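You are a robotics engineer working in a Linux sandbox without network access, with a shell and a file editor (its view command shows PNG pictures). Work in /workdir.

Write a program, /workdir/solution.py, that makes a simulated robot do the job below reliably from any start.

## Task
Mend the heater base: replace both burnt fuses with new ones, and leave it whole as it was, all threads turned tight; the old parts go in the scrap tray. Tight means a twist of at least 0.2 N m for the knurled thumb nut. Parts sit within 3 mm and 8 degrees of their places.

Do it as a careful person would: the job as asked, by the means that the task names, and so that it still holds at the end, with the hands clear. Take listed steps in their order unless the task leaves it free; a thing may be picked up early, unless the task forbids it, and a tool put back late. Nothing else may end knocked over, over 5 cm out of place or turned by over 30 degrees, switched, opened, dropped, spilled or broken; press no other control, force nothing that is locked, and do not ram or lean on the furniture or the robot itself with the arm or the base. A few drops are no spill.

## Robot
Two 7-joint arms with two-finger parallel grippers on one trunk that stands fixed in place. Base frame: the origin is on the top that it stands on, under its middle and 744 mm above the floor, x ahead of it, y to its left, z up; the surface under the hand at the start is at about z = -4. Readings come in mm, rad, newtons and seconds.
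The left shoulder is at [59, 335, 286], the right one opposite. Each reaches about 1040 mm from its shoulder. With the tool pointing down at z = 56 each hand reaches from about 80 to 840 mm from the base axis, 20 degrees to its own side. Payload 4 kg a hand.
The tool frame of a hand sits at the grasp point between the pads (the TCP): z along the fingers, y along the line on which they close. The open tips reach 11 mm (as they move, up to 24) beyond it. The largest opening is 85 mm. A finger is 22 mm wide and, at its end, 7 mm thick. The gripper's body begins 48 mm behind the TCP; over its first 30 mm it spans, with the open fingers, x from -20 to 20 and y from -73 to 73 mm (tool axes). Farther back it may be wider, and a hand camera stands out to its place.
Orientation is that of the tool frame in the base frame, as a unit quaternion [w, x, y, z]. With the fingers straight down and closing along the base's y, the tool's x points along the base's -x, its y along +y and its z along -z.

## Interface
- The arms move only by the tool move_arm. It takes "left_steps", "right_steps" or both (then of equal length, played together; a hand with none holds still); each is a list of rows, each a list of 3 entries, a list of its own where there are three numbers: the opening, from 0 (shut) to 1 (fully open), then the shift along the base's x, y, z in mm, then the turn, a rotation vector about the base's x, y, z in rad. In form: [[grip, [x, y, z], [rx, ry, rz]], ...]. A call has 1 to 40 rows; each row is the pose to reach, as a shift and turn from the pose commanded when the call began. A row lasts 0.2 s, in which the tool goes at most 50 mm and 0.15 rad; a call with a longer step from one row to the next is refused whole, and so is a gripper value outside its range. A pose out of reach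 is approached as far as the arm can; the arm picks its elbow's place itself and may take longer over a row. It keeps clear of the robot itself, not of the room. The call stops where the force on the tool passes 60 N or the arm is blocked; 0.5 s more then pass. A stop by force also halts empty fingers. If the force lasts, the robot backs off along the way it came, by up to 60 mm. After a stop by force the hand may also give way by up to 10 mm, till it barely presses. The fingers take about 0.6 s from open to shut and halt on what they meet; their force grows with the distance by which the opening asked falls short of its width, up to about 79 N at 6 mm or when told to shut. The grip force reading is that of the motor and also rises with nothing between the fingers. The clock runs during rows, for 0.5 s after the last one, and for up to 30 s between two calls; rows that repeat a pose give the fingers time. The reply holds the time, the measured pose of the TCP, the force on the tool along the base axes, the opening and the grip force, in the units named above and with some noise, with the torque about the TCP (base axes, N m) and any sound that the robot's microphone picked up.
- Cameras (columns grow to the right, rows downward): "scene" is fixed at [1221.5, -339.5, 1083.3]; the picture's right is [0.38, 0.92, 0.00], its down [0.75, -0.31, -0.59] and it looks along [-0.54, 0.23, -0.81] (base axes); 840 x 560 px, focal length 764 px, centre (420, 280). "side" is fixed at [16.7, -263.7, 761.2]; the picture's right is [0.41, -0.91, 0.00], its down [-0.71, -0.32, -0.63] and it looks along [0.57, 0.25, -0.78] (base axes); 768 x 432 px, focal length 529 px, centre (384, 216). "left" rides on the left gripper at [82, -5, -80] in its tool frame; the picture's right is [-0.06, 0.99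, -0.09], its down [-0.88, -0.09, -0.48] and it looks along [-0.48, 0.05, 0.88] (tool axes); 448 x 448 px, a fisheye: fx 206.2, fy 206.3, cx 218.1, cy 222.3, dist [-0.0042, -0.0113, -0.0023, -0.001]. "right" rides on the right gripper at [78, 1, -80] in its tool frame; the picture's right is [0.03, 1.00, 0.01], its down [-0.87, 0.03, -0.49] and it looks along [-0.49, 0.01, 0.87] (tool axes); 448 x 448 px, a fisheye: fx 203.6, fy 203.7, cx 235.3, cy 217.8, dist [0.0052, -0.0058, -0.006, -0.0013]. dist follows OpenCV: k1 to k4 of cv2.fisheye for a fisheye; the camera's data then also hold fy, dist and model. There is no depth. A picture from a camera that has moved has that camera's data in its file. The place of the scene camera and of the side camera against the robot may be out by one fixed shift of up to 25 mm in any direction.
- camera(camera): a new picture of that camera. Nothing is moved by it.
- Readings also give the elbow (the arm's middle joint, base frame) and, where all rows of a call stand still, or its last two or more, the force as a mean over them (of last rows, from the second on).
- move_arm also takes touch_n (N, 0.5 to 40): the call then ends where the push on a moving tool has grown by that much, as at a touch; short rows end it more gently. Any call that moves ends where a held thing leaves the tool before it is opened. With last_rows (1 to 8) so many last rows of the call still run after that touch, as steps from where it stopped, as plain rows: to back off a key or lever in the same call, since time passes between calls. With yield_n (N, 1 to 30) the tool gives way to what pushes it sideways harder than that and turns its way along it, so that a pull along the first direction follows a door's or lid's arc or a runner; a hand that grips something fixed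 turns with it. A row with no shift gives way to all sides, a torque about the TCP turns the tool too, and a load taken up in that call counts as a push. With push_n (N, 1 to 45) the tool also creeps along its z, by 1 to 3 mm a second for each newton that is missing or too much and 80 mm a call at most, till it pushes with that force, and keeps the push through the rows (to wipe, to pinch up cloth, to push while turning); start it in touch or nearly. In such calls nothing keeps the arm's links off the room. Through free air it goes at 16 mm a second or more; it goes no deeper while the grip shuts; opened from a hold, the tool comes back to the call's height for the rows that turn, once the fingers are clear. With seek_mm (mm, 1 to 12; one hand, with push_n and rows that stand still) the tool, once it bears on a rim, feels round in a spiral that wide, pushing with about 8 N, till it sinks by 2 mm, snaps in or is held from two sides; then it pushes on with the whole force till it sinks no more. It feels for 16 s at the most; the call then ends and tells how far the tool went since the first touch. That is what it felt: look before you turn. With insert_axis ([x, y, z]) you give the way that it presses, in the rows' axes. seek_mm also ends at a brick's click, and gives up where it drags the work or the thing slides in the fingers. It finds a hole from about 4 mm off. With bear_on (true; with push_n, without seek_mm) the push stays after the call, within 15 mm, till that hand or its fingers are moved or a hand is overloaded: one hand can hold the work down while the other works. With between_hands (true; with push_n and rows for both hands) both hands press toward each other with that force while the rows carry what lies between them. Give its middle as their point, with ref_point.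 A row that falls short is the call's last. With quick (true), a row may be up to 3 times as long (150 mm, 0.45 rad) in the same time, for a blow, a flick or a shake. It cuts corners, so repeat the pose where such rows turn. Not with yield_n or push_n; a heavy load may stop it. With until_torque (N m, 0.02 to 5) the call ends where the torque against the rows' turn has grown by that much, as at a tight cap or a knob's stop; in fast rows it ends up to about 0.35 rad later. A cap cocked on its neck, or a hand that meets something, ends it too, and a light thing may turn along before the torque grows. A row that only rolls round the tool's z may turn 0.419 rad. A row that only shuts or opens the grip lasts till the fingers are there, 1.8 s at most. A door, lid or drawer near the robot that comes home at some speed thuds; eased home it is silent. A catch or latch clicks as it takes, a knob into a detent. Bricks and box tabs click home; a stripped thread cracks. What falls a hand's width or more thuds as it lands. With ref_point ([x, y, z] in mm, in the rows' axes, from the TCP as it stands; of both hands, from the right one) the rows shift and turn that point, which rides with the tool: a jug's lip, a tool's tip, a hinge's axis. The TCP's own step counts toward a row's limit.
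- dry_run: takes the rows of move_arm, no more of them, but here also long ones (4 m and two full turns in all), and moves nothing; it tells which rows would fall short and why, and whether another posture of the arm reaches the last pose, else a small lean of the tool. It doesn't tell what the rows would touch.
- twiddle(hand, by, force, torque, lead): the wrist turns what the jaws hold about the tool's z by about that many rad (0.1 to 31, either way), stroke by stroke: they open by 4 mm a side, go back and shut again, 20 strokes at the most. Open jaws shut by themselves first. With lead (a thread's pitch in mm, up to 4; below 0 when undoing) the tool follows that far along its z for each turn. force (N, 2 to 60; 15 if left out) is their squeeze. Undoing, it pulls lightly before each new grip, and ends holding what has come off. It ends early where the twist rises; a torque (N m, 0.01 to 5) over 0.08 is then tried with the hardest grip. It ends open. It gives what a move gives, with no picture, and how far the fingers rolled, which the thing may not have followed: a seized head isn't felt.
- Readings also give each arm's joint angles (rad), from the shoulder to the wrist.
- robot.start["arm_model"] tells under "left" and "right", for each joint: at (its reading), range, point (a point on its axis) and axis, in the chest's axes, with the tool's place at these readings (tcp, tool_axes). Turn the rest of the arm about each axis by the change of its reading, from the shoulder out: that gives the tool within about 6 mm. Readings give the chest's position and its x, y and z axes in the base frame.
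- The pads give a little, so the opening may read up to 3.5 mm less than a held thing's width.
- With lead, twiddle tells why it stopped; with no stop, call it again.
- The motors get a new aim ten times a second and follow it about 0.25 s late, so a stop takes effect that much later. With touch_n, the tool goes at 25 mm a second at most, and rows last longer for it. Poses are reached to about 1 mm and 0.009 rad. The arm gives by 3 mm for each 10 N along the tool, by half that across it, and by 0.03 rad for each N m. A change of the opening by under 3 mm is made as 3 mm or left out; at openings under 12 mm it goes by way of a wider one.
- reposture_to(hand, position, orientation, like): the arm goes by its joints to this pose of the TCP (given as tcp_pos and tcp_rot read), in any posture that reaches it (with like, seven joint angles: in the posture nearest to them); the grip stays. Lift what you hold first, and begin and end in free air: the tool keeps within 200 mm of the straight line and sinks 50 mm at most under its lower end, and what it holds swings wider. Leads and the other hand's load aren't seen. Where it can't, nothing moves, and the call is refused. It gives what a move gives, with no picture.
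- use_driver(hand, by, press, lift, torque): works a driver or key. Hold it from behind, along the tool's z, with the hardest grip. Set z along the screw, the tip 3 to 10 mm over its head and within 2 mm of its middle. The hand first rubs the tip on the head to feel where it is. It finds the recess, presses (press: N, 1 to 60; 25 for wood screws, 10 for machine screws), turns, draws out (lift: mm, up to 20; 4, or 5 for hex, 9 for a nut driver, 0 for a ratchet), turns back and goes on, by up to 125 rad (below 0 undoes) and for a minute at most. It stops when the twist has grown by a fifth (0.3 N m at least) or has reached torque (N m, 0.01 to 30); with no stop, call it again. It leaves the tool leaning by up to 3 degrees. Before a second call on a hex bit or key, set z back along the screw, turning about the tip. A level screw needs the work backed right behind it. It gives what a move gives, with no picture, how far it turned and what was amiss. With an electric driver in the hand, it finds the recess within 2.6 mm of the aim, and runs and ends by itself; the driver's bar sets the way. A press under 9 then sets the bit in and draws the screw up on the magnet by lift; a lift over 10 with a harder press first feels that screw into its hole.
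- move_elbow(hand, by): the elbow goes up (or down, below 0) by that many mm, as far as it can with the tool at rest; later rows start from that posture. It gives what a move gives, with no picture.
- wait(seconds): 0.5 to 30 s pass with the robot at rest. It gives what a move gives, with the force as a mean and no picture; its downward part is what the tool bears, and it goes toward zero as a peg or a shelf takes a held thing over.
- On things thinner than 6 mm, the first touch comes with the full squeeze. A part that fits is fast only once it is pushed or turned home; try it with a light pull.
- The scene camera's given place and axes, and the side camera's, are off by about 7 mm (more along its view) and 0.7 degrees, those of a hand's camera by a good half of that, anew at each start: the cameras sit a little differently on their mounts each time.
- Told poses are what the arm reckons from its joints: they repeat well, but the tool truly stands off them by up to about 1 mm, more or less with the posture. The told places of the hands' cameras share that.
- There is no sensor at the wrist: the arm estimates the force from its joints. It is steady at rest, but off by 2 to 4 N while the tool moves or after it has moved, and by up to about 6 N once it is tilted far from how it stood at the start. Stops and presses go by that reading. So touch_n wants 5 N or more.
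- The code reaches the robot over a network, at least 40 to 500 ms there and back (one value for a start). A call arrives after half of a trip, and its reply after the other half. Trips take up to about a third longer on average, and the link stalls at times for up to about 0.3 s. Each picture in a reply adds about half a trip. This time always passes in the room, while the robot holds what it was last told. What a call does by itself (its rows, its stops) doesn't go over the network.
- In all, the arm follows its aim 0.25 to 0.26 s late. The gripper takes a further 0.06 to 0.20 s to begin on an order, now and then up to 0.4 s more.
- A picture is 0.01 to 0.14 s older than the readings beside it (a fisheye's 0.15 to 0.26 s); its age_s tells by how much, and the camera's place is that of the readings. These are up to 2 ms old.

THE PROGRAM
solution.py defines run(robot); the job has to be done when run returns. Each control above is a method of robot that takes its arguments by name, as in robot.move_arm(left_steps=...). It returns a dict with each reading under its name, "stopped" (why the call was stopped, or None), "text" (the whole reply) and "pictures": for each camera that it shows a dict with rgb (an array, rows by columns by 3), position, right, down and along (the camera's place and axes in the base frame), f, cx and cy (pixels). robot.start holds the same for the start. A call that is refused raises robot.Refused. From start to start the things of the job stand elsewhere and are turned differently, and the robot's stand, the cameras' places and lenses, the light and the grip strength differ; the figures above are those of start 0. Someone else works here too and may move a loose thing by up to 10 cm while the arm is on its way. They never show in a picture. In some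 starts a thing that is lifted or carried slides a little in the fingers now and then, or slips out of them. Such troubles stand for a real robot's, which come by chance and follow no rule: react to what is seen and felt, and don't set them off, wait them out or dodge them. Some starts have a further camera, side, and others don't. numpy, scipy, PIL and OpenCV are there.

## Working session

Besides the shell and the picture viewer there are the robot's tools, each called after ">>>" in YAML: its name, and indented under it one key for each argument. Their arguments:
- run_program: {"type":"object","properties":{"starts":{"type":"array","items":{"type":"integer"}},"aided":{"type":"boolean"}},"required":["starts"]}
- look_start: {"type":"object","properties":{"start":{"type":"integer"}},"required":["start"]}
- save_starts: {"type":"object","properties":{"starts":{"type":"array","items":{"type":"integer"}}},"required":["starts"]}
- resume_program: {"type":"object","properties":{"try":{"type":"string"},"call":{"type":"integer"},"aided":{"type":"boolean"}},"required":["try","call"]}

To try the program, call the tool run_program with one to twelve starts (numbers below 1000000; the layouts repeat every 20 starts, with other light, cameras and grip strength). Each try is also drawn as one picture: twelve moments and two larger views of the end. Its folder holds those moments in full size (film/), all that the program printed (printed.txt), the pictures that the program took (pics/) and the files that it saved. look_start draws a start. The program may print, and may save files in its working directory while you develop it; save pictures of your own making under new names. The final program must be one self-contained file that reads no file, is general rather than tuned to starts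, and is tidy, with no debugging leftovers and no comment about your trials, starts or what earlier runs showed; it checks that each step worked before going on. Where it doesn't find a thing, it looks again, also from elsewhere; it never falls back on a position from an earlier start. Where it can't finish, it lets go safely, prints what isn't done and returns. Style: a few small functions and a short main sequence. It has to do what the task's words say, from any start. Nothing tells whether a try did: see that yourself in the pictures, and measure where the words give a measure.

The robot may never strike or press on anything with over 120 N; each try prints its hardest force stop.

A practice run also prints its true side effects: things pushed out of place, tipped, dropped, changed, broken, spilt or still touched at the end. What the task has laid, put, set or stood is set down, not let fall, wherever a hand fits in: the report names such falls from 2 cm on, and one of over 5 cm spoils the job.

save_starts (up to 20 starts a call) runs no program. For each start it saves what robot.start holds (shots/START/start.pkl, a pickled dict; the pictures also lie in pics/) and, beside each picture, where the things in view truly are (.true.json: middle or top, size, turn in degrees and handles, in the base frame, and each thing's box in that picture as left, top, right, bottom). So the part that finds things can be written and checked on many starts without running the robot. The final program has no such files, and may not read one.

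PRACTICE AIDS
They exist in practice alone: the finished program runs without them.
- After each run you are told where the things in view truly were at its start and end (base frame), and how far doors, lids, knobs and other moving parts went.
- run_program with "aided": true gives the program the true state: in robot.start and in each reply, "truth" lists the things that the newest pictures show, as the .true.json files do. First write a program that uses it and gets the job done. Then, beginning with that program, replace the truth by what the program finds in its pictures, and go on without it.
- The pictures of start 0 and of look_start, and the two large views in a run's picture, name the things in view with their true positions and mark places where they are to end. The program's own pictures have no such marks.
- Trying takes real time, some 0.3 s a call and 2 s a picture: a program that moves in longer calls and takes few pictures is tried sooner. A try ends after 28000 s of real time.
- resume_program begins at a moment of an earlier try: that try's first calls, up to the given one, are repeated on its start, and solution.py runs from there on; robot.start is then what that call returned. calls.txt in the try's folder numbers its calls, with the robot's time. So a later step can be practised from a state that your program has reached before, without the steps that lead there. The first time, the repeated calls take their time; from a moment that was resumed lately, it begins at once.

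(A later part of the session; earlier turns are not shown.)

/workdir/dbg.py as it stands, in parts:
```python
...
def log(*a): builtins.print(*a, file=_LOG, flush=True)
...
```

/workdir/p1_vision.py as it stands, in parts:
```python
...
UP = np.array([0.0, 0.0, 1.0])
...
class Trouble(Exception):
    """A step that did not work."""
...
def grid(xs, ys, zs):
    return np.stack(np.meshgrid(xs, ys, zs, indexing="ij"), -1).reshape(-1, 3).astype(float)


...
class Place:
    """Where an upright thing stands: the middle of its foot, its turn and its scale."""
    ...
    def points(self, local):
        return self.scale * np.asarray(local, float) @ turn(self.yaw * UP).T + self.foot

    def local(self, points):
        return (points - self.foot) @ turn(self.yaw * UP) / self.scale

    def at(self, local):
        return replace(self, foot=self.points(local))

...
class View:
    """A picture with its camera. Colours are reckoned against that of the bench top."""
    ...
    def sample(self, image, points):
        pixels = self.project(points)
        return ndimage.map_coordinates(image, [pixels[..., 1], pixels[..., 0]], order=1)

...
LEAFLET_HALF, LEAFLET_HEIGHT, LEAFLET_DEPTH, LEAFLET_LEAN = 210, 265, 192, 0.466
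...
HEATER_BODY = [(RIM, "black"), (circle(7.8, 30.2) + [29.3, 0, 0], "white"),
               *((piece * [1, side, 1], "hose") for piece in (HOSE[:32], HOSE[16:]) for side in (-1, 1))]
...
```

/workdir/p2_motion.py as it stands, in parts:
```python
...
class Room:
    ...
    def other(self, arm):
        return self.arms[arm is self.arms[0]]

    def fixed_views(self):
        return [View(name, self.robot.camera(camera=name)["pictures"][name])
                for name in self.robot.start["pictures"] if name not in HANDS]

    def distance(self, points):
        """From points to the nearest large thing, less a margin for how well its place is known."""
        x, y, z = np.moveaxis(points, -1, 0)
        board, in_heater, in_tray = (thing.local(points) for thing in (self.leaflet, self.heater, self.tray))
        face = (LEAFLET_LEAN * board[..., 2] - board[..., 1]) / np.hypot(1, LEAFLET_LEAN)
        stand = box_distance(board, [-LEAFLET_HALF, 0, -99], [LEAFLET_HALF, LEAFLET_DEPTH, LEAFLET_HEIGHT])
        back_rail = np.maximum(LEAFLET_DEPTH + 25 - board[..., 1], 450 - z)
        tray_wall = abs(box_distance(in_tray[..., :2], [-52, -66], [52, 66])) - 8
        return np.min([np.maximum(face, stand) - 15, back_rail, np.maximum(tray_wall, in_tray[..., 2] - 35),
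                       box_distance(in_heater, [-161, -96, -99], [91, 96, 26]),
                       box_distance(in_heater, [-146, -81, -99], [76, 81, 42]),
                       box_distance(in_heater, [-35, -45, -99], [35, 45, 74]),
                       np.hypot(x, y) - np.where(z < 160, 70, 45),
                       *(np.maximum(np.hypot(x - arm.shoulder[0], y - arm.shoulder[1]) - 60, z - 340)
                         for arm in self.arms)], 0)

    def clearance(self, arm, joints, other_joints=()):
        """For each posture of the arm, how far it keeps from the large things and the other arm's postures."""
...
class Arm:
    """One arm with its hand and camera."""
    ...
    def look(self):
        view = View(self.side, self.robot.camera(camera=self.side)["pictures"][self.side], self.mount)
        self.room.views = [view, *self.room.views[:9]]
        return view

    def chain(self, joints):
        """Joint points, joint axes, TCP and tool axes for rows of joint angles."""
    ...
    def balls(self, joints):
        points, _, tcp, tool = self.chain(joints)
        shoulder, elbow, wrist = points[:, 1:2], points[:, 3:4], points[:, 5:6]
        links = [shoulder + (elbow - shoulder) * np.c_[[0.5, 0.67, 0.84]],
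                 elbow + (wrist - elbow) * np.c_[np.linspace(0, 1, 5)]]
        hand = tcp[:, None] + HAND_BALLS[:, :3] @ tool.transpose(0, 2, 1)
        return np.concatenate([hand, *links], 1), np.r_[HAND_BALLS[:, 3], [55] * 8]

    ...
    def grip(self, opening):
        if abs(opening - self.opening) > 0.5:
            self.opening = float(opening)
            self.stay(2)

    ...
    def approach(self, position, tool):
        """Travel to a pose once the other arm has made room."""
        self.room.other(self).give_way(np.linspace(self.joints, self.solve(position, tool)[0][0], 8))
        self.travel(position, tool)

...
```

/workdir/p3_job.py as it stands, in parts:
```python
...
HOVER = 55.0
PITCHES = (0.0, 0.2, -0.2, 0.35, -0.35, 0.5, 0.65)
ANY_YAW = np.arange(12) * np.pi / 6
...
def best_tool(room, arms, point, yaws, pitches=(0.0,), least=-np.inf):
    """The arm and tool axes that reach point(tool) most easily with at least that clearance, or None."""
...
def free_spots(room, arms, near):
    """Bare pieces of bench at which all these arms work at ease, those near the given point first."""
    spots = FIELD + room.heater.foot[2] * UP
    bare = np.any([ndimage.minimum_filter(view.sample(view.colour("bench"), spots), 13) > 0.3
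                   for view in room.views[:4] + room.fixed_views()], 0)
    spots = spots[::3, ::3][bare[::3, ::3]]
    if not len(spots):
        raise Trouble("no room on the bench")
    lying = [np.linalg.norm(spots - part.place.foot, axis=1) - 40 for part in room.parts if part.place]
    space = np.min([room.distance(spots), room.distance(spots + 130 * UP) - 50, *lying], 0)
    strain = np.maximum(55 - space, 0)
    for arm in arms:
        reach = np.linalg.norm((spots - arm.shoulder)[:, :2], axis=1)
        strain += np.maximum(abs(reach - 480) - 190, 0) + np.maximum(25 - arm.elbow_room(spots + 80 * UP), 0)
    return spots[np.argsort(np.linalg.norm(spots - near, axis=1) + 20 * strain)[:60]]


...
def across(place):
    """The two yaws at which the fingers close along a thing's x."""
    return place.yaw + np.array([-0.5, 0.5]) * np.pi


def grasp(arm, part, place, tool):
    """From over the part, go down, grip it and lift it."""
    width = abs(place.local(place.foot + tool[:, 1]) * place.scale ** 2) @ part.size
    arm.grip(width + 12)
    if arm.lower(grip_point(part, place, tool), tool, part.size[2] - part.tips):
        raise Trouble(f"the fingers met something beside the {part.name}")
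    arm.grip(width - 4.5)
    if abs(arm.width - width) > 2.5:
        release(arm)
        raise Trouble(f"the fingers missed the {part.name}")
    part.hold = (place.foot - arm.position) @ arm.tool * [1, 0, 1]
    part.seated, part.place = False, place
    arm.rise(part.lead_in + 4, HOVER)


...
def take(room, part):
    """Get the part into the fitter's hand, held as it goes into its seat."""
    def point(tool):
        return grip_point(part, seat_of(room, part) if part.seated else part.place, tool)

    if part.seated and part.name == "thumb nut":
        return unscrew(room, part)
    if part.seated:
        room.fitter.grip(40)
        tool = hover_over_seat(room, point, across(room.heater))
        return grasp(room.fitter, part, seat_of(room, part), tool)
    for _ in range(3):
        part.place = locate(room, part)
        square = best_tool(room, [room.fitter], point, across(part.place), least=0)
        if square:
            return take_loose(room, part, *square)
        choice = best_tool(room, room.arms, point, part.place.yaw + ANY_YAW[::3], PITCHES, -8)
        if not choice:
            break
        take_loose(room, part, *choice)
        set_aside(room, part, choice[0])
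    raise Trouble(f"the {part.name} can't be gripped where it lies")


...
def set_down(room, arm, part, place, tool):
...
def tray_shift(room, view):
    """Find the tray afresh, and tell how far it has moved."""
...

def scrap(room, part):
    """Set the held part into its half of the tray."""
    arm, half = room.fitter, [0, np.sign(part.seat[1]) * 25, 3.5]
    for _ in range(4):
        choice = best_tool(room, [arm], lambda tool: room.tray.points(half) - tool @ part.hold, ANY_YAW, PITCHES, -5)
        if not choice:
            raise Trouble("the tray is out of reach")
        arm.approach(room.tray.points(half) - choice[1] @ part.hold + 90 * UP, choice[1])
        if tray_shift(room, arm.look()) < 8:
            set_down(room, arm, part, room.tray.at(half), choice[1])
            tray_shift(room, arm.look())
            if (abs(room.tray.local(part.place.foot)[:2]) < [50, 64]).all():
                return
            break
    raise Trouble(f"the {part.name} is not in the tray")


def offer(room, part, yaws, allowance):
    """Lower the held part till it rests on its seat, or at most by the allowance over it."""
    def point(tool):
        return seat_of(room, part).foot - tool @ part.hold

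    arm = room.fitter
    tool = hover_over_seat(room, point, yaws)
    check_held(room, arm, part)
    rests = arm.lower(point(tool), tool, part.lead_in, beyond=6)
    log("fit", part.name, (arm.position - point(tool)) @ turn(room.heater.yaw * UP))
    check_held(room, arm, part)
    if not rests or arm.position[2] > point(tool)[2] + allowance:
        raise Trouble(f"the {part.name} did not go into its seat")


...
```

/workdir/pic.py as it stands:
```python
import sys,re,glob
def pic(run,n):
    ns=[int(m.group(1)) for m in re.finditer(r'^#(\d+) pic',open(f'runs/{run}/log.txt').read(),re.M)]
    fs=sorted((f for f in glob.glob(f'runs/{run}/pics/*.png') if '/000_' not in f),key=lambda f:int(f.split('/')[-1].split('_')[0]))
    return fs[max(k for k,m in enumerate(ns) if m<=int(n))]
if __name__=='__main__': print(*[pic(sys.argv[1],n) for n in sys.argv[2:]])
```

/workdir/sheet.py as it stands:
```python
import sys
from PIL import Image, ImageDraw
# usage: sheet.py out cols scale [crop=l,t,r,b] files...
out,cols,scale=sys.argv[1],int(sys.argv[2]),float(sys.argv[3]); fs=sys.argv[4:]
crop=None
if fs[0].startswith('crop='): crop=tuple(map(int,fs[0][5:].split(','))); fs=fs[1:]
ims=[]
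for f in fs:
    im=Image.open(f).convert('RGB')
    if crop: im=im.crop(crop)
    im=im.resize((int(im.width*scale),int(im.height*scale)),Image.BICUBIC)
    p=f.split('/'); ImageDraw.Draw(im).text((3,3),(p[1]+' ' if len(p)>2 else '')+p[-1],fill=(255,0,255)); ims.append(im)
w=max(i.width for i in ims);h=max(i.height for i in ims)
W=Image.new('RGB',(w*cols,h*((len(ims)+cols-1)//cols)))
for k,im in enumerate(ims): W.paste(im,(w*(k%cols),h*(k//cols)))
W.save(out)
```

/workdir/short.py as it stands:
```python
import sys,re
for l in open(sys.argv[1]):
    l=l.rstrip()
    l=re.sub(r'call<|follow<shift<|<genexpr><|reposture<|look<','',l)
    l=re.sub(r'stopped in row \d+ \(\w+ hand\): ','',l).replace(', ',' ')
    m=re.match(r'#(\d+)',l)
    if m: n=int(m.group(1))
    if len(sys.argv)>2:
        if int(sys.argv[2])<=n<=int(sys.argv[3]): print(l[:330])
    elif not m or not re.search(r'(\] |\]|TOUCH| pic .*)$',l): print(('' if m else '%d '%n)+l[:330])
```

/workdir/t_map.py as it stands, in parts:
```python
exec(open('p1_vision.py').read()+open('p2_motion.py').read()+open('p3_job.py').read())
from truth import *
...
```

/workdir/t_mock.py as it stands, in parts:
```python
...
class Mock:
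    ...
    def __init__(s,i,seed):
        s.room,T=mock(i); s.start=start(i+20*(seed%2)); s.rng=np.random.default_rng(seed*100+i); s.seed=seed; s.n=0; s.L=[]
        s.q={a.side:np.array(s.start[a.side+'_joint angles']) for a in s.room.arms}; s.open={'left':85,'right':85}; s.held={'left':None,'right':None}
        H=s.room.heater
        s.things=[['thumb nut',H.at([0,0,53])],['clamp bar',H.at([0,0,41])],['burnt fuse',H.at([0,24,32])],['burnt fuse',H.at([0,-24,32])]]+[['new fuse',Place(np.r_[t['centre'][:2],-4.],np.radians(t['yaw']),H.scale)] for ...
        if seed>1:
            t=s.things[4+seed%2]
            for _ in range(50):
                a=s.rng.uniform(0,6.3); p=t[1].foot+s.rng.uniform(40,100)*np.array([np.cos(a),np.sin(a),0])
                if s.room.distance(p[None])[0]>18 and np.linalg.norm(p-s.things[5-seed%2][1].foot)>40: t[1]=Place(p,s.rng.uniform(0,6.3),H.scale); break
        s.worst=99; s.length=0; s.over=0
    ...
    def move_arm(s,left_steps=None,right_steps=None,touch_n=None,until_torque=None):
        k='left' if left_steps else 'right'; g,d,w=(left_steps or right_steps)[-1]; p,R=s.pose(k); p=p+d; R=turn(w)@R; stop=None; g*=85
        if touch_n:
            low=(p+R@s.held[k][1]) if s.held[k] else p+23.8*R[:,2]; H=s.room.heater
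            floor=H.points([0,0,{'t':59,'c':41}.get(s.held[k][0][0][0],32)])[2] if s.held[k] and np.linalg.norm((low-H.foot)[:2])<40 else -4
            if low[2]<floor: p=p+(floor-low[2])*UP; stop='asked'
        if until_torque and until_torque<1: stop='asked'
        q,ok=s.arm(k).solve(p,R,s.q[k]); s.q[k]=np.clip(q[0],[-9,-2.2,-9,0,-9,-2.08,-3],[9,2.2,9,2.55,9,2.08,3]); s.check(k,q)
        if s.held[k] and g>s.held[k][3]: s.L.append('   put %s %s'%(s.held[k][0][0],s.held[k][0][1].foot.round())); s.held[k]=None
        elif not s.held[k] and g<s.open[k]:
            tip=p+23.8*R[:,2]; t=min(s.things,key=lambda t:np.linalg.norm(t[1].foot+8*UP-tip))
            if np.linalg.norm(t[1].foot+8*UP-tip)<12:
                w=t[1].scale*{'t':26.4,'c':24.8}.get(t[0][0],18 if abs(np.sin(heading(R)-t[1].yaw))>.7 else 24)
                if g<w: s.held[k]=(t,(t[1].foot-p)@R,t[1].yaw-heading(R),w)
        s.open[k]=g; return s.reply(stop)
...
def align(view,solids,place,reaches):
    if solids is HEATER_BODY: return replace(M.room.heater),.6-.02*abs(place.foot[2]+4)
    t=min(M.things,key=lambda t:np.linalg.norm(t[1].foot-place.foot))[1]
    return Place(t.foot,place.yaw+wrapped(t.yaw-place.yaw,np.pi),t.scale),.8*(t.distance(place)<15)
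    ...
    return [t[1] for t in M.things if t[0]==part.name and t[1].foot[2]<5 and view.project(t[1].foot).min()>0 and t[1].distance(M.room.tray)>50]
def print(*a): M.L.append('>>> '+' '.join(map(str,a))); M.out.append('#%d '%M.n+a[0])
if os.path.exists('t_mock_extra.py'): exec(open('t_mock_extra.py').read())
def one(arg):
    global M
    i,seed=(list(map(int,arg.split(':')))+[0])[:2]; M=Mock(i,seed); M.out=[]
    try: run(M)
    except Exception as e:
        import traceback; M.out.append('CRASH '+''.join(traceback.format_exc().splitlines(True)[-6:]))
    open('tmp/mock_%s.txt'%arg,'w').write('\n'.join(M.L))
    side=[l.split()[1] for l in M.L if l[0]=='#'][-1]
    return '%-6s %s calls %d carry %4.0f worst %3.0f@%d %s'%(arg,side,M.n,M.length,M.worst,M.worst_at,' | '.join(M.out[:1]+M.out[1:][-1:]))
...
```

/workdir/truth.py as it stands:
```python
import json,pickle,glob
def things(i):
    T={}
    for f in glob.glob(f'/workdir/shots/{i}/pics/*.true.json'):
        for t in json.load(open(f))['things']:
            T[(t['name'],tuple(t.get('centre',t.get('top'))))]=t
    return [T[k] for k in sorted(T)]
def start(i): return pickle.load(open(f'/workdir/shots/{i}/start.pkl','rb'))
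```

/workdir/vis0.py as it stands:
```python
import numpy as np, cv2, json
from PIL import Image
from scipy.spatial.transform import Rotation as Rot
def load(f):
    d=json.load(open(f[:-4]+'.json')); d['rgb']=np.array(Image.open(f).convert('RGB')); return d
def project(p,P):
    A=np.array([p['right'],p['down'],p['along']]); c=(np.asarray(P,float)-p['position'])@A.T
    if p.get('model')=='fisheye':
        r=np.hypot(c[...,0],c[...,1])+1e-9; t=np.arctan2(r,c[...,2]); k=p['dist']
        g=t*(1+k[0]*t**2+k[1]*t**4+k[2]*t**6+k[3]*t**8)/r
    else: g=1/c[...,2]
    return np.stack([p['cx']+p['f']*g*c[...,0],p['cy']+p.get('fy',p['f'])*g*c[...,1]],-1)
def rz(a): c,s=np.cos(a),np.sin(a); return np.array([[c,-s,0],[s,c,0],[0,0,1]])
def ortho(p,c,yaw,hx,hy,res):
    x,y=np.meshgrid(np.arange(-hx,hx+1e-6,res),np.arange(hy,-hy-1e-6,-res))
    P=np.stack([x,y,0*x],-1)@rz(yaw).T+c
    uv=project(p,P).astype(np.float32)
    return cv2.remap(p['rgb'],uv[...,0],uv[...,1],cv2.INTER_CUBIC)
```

```bash
cd /workdir && sed -i "s/^def print(\*a): M.L/def truth(*a): return ''\ndef print(*a): M.L/; s/M.out.append('CRASH '+''.join(traceback.format_exc().splitlines(True)\[-6:\]))/M.L.append(traceback.format_exc()); M.out.append('CRASH '+repr(e))/" t_mock.py && time python t_mock.py $(seq 0 19)
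```

```text
0      r calls 200 carry 1985 worst -18@25 
1      l calls 188 carry 2174 worst -18@25 
2      l calls 218 carry 2524 worst -18@25 
3      r calls 208 carry 2592 worst -18@26 
4      r calls 195 carry 1816 worst -18@23 
5      r calls 61 carry  308 worst -18@57 #60 clamp bar: no clear way for the arm | #60 not done: the clamp bar could not be moved
6      r calls 133 carry 1028 worst -18@23 #131 new fuse: no clear way for the arm | #132 not done: the new fuse could not be moved
7      l calls 191 carry 1974 worst -18@24 
8      l calls 225 carry 2259 worst -18@27 
9      l calls 210 carry 2069 worst -18@26 
10     r calls 218 carry 3109 worst -18@23 
11     r calls 62 carry  258 worst -18@27 #61 clamp bar: no clear way for the arm | #61 not done: the clamp bar could not be moved
12     r calls 200 carry 2379 worst -61@104 
13     l calls 189 carry 2164 worst -16@27 
14     r calls 110 carry  971 worst -18@23 #108 new fuse: no clear way for the arm | CRASH Trouble('the arm fell short of a pose')
15     r calls 120 carry 1411 worst -18@29 #115 new fuse: the new fuse can't be gripped where it lies | #119 not done: the new fuse could not be moved
16     l calls 223 carry 2123 worst -18@23 
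17     r calls 58 carry  156 worst -18@23 #57 clamp bar: no clear way for the arm | #57 not done: the clamp bar could not be moved
18     l calls 201 carry 1956 worst -18@26 
19     l calls 137 carry 2006 worst -18@31 #135 new fuse: no clear way for the arm | CRASH Trouble('the arm fell short of a pose')
real	1m11.728s
user	2m16.550s
sys	0m2.276s
```

```bash
cd /workdir && sed -i 's/; s.check(k,q)$/\n        if np.linalg.norm((p-s.room.heater.foot)[:2])>40: s.check(k,q)/' t_mock.py && cat > t_mock_extra.py <<'E'
_route=Arm.route
def route(self,goal):
    try: return _route(self,goal)
    except Trouble:
        ends=np.array([self.joints,goal]); o=self.room.other(self)
        c,r=self.balls(np.linspace(*ends,30)); d=self.room.distance(c)-r
        raise Trouble('NOWAY %s %s -> %s q7 %s ends %s %s direct %.0f ball %d other at %s'%(self.side,*self.chain(ends)[2].round(),ends[:,6].round(1),self.room.clearance(self,ends).round(),self.room.clearance(self,ends,[o.joints]).round(),d.min(),d.min(0).argmin(),o.position.round()))
Arm.route=route
E
python t_mock.py 5 6 11 12 14 17 19 | cut -c1-230
```

```text
5      r calls 61 carry  308 worst  14@42 #60 clamp bar: NOWAY right [336. 182. 121.] -> [-176.   36.   77.] q7 [1.3 0.7] ends [20. 26.] [20. 26.] direct -85 ball 23 other at [406. 477. 350.] | #60 not done: the clamp bar could no
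6      r calls 133 carry 1028 worst   4@73 #131 new fuse: NOWAY left [642.  28.  82.] -> [-202.   80.   82.] q7 [-0.9 -0.2] ends [11. 66.] [11. 66.] direct -95 ball 13 other at [ 319. -361.  350.] | #132 not done: the new fuse cou
11     r calls 62 carry  258 worst  19@54 #61 clamp bar: NOWAY right [232.  56. 120.] -> [-200.   84.   77.] q7 [1.4 1. ] ends [22. 21.] [22. 21.] direct -81 ball 24 other at [174. 565. 350.] | #61 not done: the clamp bar could no
12     r calls 200 carry 2379 worst -61@104 
14     r calls 110 carry  971 worst   4@78 #108 new fuse: NOWAY right [241. 414.  82.] -> [-174.   32.   82.] q7 [ 0.2 -0.2] ends [49. 34.] [45. 34.] direct -101 ball 17 other at [397. 431. 350.] | CRASH Trouble('the arm fell shor
17     r calls 58 carry  156 worst  14@41 #57 clamp bar: NOWAY right [263. 127. 117.] -> [-176. -156.   77.] q7 [-1.2 -0.4] ends [26. 84.] [26. 84.] direct -79 ball 24 other at [411. 631. 350.] | #57 not done: the clamp bar could 
19     l calls 137 carry 2006 worst   4@118 #135 new fuse: NOWAY right [266. 430.  82.] -> [-174.   28.   82.] q7 [ 0.7 -1.3] ends [34. 30.] [34. 30.] direct -105 ball 12 other at [242. 692. 350.] | CRASH Trouble('the arm fell sho
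```

```bash
cd /workdir && grep -B3 -A2 "^#[0-9]* l" tmp/mock_12.txt | head -70; python short.py runs/017_start60/log.txt 163 175 | cut -c1-170 | sed 's/ F \[.*\] Mz [-0-9.]*//'
```

```text
#0 l to [439. 137. 332.] pitch -0.00 q7 2.3
#1 l to [439. 137. 341.] pitch 0.00 q7 2.1
#2 l to [439. 137. 350.] pitch 0.00 q7 1.8
#3 r to [ 434. -154.  292.] pitch -0.00 q7 2.3
#4 r to [ 434. -154.  321.] pitch 0.00 q7 2.1
#5 r to [ 434. -154.  350.] pitch -0.00 q7 1.9
#6 l to [351.  40. 350.] pitch -0.00 q7 1.8
#7 l to [241. -21. 350.] pitch -0.00 q7 1.8
#8 r to [463. -88. 294.] pitch -0.00 q7 1.9
#9 r to [476. -20. 230.] pitch 0.00 q7 2.0
--
#96 r to [ 724. -118.  122.] pitch 0.00 q7 0.2
#97 r to [ 720. -118.   87.] pitch -0.00 q7 0.2
   put burnt fuse [ 720. -118.   -4.]
#103 l to [366.  77. 350.] pitch -0.00 q7 1.8
#104 l to [442. 217. 350.] pitch 0.00 q7 1.8
#105 r to [576. -13. 127.] pitch -0.00 q7 0.2
#106 r to [394.   9. 150.] pitch -0.00 q7 0.3
#107 r to [296.  57. 132.] pitch -0.00 q7 0.3
#108 r to [193.  78. 116.] pitch -0.00 q7 0.3
#110 l to [390. 109. 350.] pitch -0.00 q7 1.8
#111 l to [308.  22. 350.] pitch 0.00 q7 1.8
#112 r to [193. 118.  84.] pitch -0.00 q7 -0.7
#119 l to [411. 144. 350.] pitch 0.00 q7 1.8
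#120 r to [218.  11. 127.] pitch 0.00 q7 -0.3
#121 r to [ 211. -100.  150.] pitch -0.00 q7 0.1
--
   put new fuse [473. -46.  30.]
#129 r to [324. -63. 150.] pitch -0.00 q7 0.7
#130 r to [221. -29. 116.] pitch -0.00 q7 0.5
#132 l to [338.  48. 350.] pitch -0.00 q7 1.8
#133 r to [161. -75. 150.] pitch -0.00 q7 -0.3
#134 r to [221.  11.  84.] pitch 0.00 q7 -1.1
#141 l to [411. 144. 350.] pitch 0.00 q7 1.8
#142 r to [324. -63. 150.] pitch -0.00 q7 -0.2
#143 r to [479.   4. 118.] pitch 0.00 q7 0.8
   put new fuse [479.   4.  30.]
#149 l to [338.  48. 350.] pitch -0.00 q7 1.8
#150 l to [241. -21. 350.] pitch -0.00 q7 1.8
#151 r to [ 510. -111.  117.] pitch -0.00 q7 0.5
#152 r to [ 509. -224.  116.] pitch 0.00 q7 0.3
#163 pic right hover_over_seat<take<move
heater [-0.3  -0.13] 0.65
#164 r stay<grip<grasp t404 [566.9 -7.9 112.7] w 29.3 0.1 q3,7 [-0.019 1.004]
#165 r <genexpr> t406 [567.2 -7.7 81.4] w 29.3 0.0 q3,7 [-0.019 0.998]
#166 r <genexpr> t407 [566.9 -7.7 71.9] w 29.3 0.1 q3,7 [-0.021 0.993]
#167 r <genexpr> t409 [566.9 -8.1 58.2] w 29.3 0.1 q3,7 [-0.023 1.0]
#168 r stay<grip<grasp t411 [567.4 -7.1 58.6] w 17.1 34.4 q3,7 [-0.023 0.998]
#169 r follow<rise<grasp t412 [567.6 -7.7 113.4] w 17.1 34.1 q3,7 [-0.031 0.997]
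#170 r travel<approach t414 [700.9 -55.9 117.4] w 17.1 33.7 q3,7 [-0.007 0.658]
#171 r travel<approach t417 [804.0 -144.5 120.7] w 17.1 34.1 q3,7 [0.017 0.318]
#172 pic right scrap<move
tray <[ 809.88 -124.48    0.  ] 19.9 0.941> 0.782891 ERR [2.88 0.52] -1 tilt 0
>>> burnt fuse: a pose is out of reach
#173 pic scene fixed_views<free_spots<set_aside<move
#174 pic side fixed_views<free_spots<set_aside<move
#175 r travel<approach t422 [659.2 -207.2 82.5] w 17.1 34.5 q3,7 [-0.033 0.41]
```

```bash
cd /workdir && ls runs/017_start72/film | head -20; python sheet.py tmp/a.png 2 0.8 shots/12/pics/000_scene.png $(ls runs/017_start72/film/* | sed -n '2p;6p') $(ls runs/017_start60/film/* | sed -n '6p')
```

```text
00_0s.png
01_58s.png
02_94s.png
03_160s.png
04_261s.png
05_389s.png
06_514s.png
07_697s.png
08_864s.png
09_1067s.png
10_1142s.png
11_1283s.png
```

View /workdir/tmp/a.png

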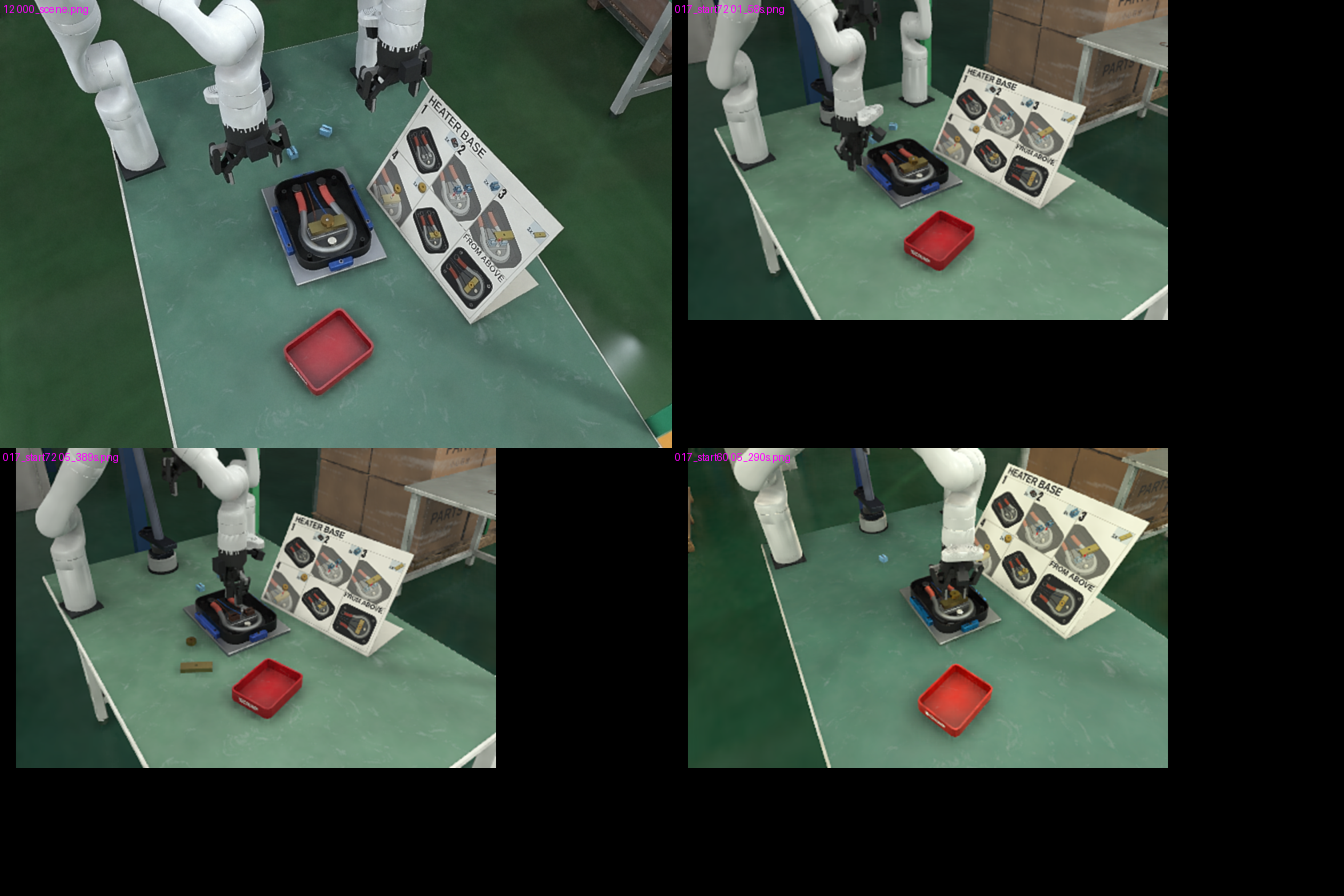

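```bash
cd /workdir && python - <<'E'
s=open('p2_motion.py').read()
s=s.replace('''        back_rail = np.maximum(LEAFLET_DEPTH + 25 - board[..., 1], 450 - z)
''','''        back_edge = max(LEAFLET_DEPTH + 25, *(self.leaflet.local(arm.shoulder)[1] + 70 for arm in self.arms))
        back_rail = np.maximum(back_edge - board[..., 1], 450 - z)
''')
open('p2_motion.py','w').write(s)
s=open('p3_job.py').read()
s=s.replace('''spots), 13) > 0.3
                   for view in room.views[:4] + room.fixed_views()], 0)
''','''spots), 11) > 0.3
                   for view in room.views + room.fixed_views()], 0) & (spots[..., 0] > 60)
''')
s=s.replace('''    space = np.min([room.distance(spots), room.distance(spots + 130 * UP) - 50, *lying], 0)
    strain = np.maximum(55 - space, 0)
''','''    strain = np.maximum(48 - np.min([room.distance(spots), *lying], 0), 0)
''')
old=s[s.index("def scrap("):s.index("def offer(")]
new='''def scrap(room, part):
    """Set the held part into its half of the tray."""
    arm, half, shift = room.fitter, [0, np.sign(part.seat[1]) * 25, 3.5], np.inf
    for _ in range(5):
        choice = best_tool(room, [arm], lambda tool: room.tray.points(half) - tool @ part.hold, ANY_YAW, PITCHES, -5)
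        if not choice:
            raise Trouble("the tray is out of reach")
        if shift < 10:
            break
        arm.approach(room.tray.points(half) - choice[1] @ part.hold + HOVER * UP, choice[1])
        shift = tray_shift(room, arm.look())
    set_down(room, arm, part, room.tray.at(half), choice[1])
    tray_shift(room, arm.look())
    if (abs(room.tray.local(part.place.foot)[:2]) > [50, 64]).any():
        raise Trouble(f"the {part.name} is not in the tray")


'''
s=s.replace(old,new)
s=s.replace('''    width = abs(place.local(place.foot + tool[:, 1]) * place.scale ** 2) @ part.size
    arm.grip(width + 12)
''','''    narrowest = part.size[0] * place.scale
    widest = min(np.ptp(place.points(part.outline) @ tool[:, 1]), 42)
    arm.grip(widest + 12)
''').replace('''    arm.grip(width - 4.5)
    if abs(arm.width - width) > 2.5:''','''    arm.grip(narrowest - 4.5)
    if not narrowest - 2.5 < arm.width < widest + 2.5:''')
s=s.replace('''        choice = best_tool(room, room.arms, point, part.place.yaw + ANY_YAW[::3], PITCHES, -8)
''','''        yaws = part.place.yaw + ANY_YAW[::3] if part.size[1] < 30 else across(part.place)
        choice = (best_tool(room, room.arms, point, yaws, PITCHES, -4)
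                  or best_tool(room, room.arms, point, np.r_[yaws - 0.5, yaws, yaws + 0.5], PITCHES, -10))
''')
open('p3_job.py','w').write(s)
E
time python t_mock.py $(seq 0 19) | cut -c1-230
```

```text
0      r calls 200 carry 1910 worst   3@78 
1      l calls 189 carry 2057 worst   4@84 
2      l calls 216 carry 2602 worst   3@111 
3      r calls 205 carry 1861 worst   4@79 
4      r calls 194 carry 1707 worst   4@94 
5      r calls 243 carry 3460 worst   4@85 
6      r calls 205 carry 1950 worst   4@76 
7      l calls 191 carry 1864 worst   4@84 
8      l calls 226 carry 2215 worst   1@82 
9      l calls 212 carry 1926 worst   3@107 
10     r calls 203 carry 2113 worst  -2@102 
11     r calls 205 carry 2207 worst   1@84 
12     r calls 195 carry 2138 worst   4@96 
13     l calls 189 carry 2089 worst   0@104 
14     r calls 209 carry 1786 worst   4@78 
15     r calls 233 carry 3616 worst   3@182 
16     l calls 226 carry 2071 worst   4@84 
17     r calls 178 carry 1673 worst   3@79 
18     l calls 201 carry 1872 worst   5@97 
19     r calls 145 carry 2742 worst   4@82 #144 new fuse: NOWAY right [231. 251. 115.] -> [ 182. -565.  350.] q7 [1.7 1.7] ends [22. 54.] [22. 54.] direct -150 ball 26 other at [430. 456. 350.] | #144 not done: the new fuse could 
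real	1m20.940s
user	2m33.486s
sys	0m2.370s
```

```bash
cd /workdir && for s in 60 61 62 63 69; do grep -h "^seated\|^fit\|^twists\|^lift" runs/017_start$s/log.txt | sed 's/new fuse/F/;s/clamp bar/B/;s/thumb nut/N/;s/  */ /g;s/\(\.[0-9][0-9]\)[0-9]*/\1/g' | tr '\n' ';'; echo " undo $(grep -c 'grip<stroke<unscrew' runs/017_start$s/log.txt) up $(grep -c 'grip<stroke<<genexpr' runs/017_start$s/log.txt)"; done; grep -h "torque grew" runs/017_start*/log.txt | cut -c1-130 | sed 's/call<follow<shift<//'
```

```text
lift test 0.61 0.23;fit F [0.39 0.59 0.58];seated F [1.29 1.56 0. ] -1.7 0.42;fit F [0.25 0.44 0.28];seated F [0.74 0.54 0. ] -0.5 0.57;fit B [ 0.19 -0.16 0.1 ];seated B [0.62 0.72 0. ] -0.2 1.0;fit N [-0.55 0.29 6.96];twists [0.13 0.12 0.09 0.29 0.33 0.36 0.48 0.49 0.52]; undo 0 up 0
lift test 0.54 0.25;fit F [0.36 0.12 0.33];seated F [0.41 1.09 0. ] -1.1 0.38;fit F [-0.13 0.91 0.33];seated F [-0.11 1.41 0. ] -1.0 0.66;fit B [-0.01 0.24 -0.12];seated B [ 0.44 -0.06 0. ] 0.1 1.0;fit N [-0.31 0.47 7.44];twists [ 0.07 0.21 -0.01 0.57 0.36 0.55]; undo 0 up 0
lift test 0.57 0.19;fit F [ 0.15 -0.03 0.03];seated F [0.46 1.82 0. ] -1.7 0.6;fit F [0.36 0.01 0.03];seated F [1.04 1.37 0. ] -1.7 0.55;fit B [0.38 0.23 0.18];seated B [0.5 0.34 0. ] -0.3 0.99;fit N [0.04 0.01 6.96];lift test 0.61 0.19;fit N [-0.52 -0.73 6.16];twists [ 0.19 -0.03 0.11 0.39 0.59 0.6 ]; undo 0 up 0
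lift test 0.60 0.24;fit F [-0.05 0.33 0.43];seated F [0.29 0.48 0. ] 3.4 0.61;fit F [ 0.17 -0.43 0.42];seated F [ 1.27 -0.88 0. ] 1.1 0.43;fit B [ 0.02 -0.11 0.35];seated B [-0.6 -0.27 0. ] -0.4 1.0;fit N [-0.46 -0.15 5.46];twists [ 0.13 0.04 -0.01 0.37 0.23 0.34 0.39 0.37 0.29 0.19 0.26 0.24]; undo 0 up 0
lift test 0.62 0.22;fit F [0.18 0.34 0.25];seated F [0.4 1.72 0. ] -2.2 0.6;fit F [ 0.54 -0.1 0.16];seated F [0.25 1.32 0. ] -1.4 0.58;fit B [ 0.48 0.33 -0.01];seated B [0.27 0.98 0. ] -0.3 0.91;fit N [0.41 0.58 6.28];twists [-0.11 -0.1 -0.12 0.31 0.25 0.39]; undo 0 up 0
#459 r stroke t1004 [567.0, 16.6, 75.9] F [-2.2, 0.3, -1.1] Mz 0.03 w 26.1 89.1 q3,7 [-0.262, 0.707] stopped in 
#382 l stroke t864 [221.1, 24.1, 81.4] F [0.1, -1.4, 1.0] Mz -0.29 w 27.6 92.8 q3,7 [-0.218, 0.337] stopped in r
#577 l stroke t1272 [216.9, -51.7, 83.5] F [-0.6, 1.0, -2.3] Mz 0.07 w 26.4 82.5 q3,7 [-0.243, 0.314] stopped in
#395 r stroke t765 [428.6, 23.7, 81.4] F [-0.1, -0.4, 2.1] Mz -0.06 w 25.2 33.0 q3,7 [-0.051, 0.15] stopped in r
#410 l stroke t894 [349.5, -6.7, 70.9] F [-0.4, -1.0, 0.6] Mz -0.24 w 25.2 57.1 q3,7 [-0.241, 0.504] stopped in 
```

```bash
cd /workdir
F=""; for s in 60 61 62 63 69 75; do n=$(grep "pic .* hover_over_seat<take" runs/017_start$s/log.txt | sed -n 2p | sed 's/#\([0-9]*\).*/\1/'); F="$F $(python pic.py 017_start$s $n)"; done; echo $F > tmp/burnt.txt; python sheet.py tmp/a.png 3 1.8 crop=100,40,360,260 $F
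```

```text
Traceback (most recent call last):
  File "/workdir/sheet.py", line 13, in <module>
    w=max(i.width for i in ims);h=max(i.height for i in ims)
ValueError: max() iterable argument is empty
```

View /workdir/tmp/a.png

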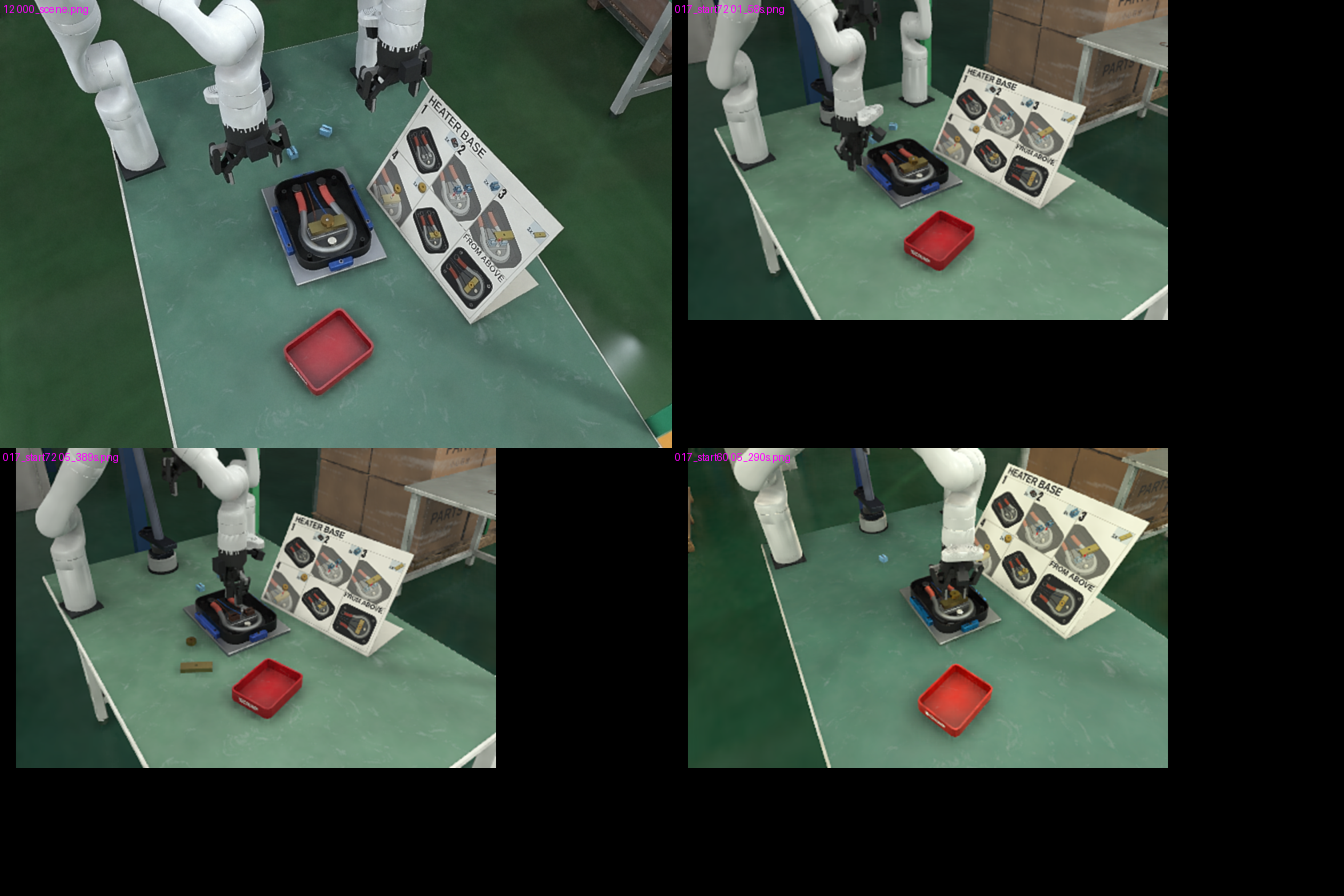

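```bash
cd /workdir && F=""; for s in 60 61 62 63 69 75; do n=$(grep "pic .*hover_over_seat<take" runs/017_start$s/log.txt | sed -n 2p | sed 's/#\([0-9]*\).*/\1/'); F="$F $(python pic.py 017_start$s $n)"; done; echo $F > tmp/burnt.txt; rm tmp/a.png; python sheet.py tmp/a.png 3 1.8 crop=100,60,360,280 $F
```

```text
(no output)
```

View /workdir/tmp/a.png

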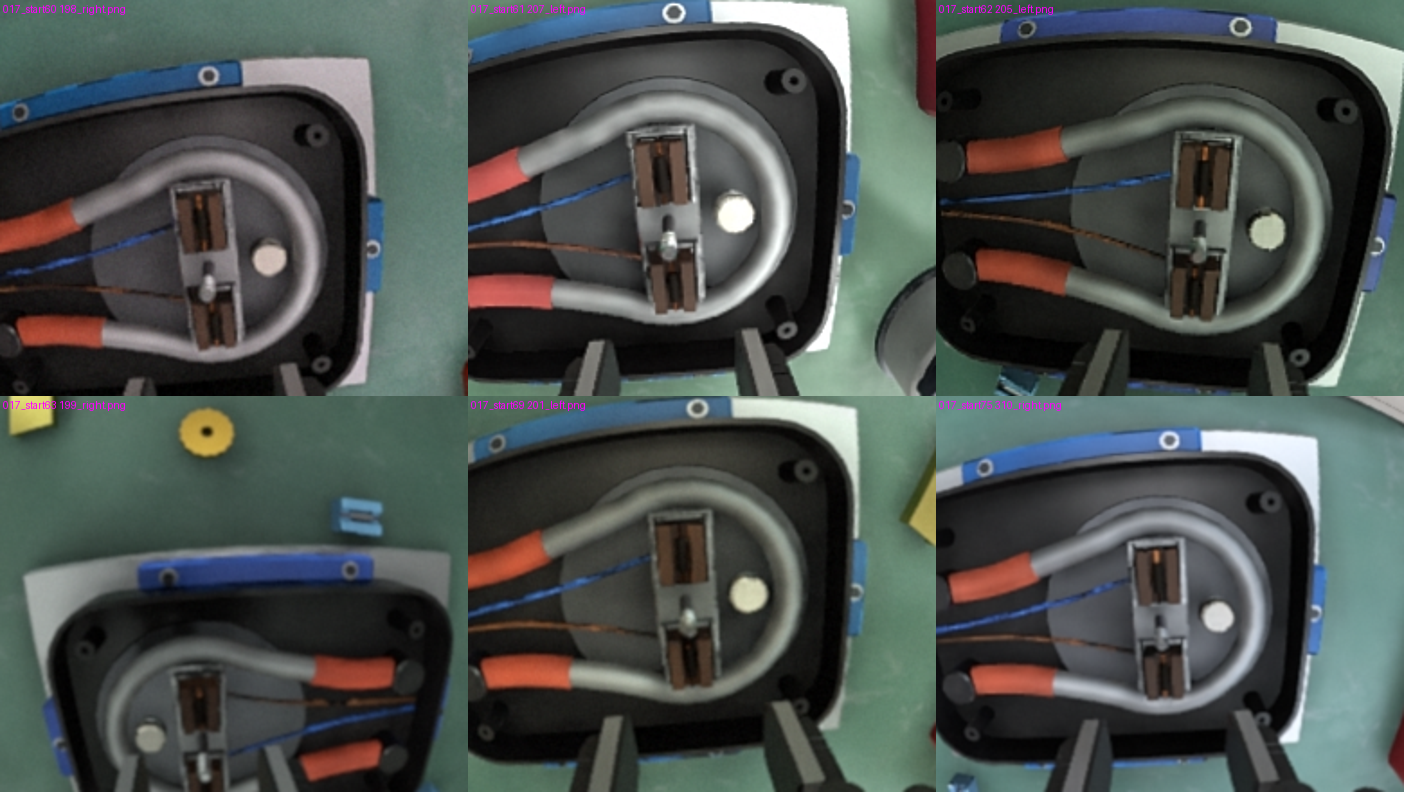

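```bash
cd /workdir && cat > runlib.py <<'E'
from t_swing import *
from vis0 import load
from pic import pic
import glob,re
np.set_printoptions(suppress=True,precision=2,linewidth=200)
def state(run):
    for l in open(f'runs/{run}/log.txt'):
        m=re.match(r'<\[(.*?)\] ([-\d.]+) ([\d.]+)> \[(.*?)\]',l)
        if m: return Place(np.array(m.group(1).split(),float),np.radians(float(m.group(2))),float(m.group(3))),np.array(m.group(4).split(),float)
def calls(run,pat): return [m.group(1) for m in re.finditer(r'^#(\d+) pic .*'+pat,open(f'runs/{run}/log.txt').read(),re.M)]
def view(run,n): return View('left',load(pic(run,n)),state(run)[1])
RUNS=lambda g:[r[5:] for r in sorted(glob.glob('runs/'+g))]
E
cat > t_tone.py <<'E'
from runlib import *
for run in RUNS('01[47]_*'):
    c=calls(run,'hover_over_seat<take')
    if len(c)<2: continue
    H,_=state(run); v=view(run,c[1]); H=align(v,HEATER_BODY,H,[5,3,3])[0]; o=run[-2:]
    def tone(v,P):
        P=H.points(P); r,b,l=(np.median(v.sample(a,P)) for a in (v.red,v.blue,v.light)); return ' | %5.2f %5.2f %5.2f'%(r,r-b,l)
    o+=tone(v,grid([-6.5,6.5],[-32,-24,-16,16,24,32],50))+tone(v,grid([-45,-30,20],[-22,22],24))+tone(v,grid([-90,-60,50],[-62,62],16))+tone(v,grid([-100,-80],[-29,29],33))+tone(view(run,c[0]),grid([-6,6],[-28,28],53))
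    c=calls(run,'insert<move')
    if len(c)>1: o+=tone(view(run,c[1]),grid([-6.5,6.5],[-32,-24,-16],50))
    print(o)
E
echo "(red, red-blue, light): burnt | plate | floor | hose | bar | new"; python t_tone.py
```

```text
(red, red-blue, light): burnt | plate | floor | hose | bar | new
40 |  0.44  0.55 -0.69 |  0.18  0.14 -0.55 |  0.21  0.18 -1.35 |  0.95  1.09 -0.43 |  0.31  0.81 -0.01
41 |  0.36  0.44 -0.50 |  0.16  0.14 -0.44 |  0.17  0.18 -1.21 |  0.83  1.07 -0.29 |  0.29  0.80  0.10 | -0.09 -0.25  0.45
43 |  0.44  0.50 -0.90 |  0.20  0.10 -0.33 |  0.20  0.15 -1.11 |  0.99  1.16 -0.38 |  0.34  0.81  0.07
46 |  0.40  0.52 -0.34 |  0.16  0.15 -0.07 |  0.17  0.19 -0.95 |  0.89  1.02 -0.03 |  0.27  0.70  0.57
48 |  0.47  0.45 -0.75 |  0.17 -0.01 -0.69 |  0.21  0.04 -1.37 |  0.98  0.90 -0.53 |  0.30  0.63 -0.22
50 |  0.39  0.39 -0.72 |  0.18  0.03 -0.36 |  0.21  0.09 -1.27 |  0.85  0.94 -0.36 |  0.30  0.58  0.19
60 |  0.53  0.58 -0.59 |  0.28  0.17 -0.52 |  0.30  0.22 -1.28 |  1.05  1.24 -0.40 |  0.42  0.91  0.07 |  0.03 -0.26  0.30
61 |  0.43  0.41 -0.58 |  0.19  0.04 -0.67 |  0.23  0.09 -1.47 |  0.94  0.84 -0.45 |  0.30  0.60  0.07 | -0.04 -0.30  0.45
62 |  0.53  0.60 -0.48 |  0.27  0.18 -0.38 |  0.31  0.22 -1.23 |  1.04  1.18 -0.34 |  0.40  0.95  0.28 | -0.03 -0.31  0.53
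63 |  0.46  0.50 -0.88 |  0.20  0.07 -0.28 |  0.22  0.14 -1.02 |  1.02  1.15 -0.34 |  0.32  0.83  0.30 | -0.10 -0.41 -0.12
69 |  0.53  0.63 -0.74 |  0.25  0.16 -0.64 |  0.27  0.18 -1.36 |  1.01  1.20 -0.34 |  0.40  0.86 -0.24 | -0.06 -0.31  0.19
72 |  0.48  0.49 -0.76 |  0.23  0.06 -0.55 |  0.25  0.12 -1.38 |  0.95  1.10 -0.46 |  0.35  0.75  0.05 | -0.05 -0.36  0.23
74 |  0.45  0.48 -0.69 |  0.22  0.10 -0.46 |  0.24  0.15 -1.13 |  0.92  0.98 -0.37 |  0.34  0.73  0.05
75 |  0.44  0.49 -0.68 |  0.24  0.14 -0.45 |  0.26  0.19 -1.19 |  0.93  1.09 -0.33 |  0.36  0.70  0.15
79 |  0.39  0.38 -0.58 |  0.18  0.04 -0.46 |  0.20  0.09 -1.12 |  0.86  0.87 -0.26 |  0.29  0.67  0.17
```

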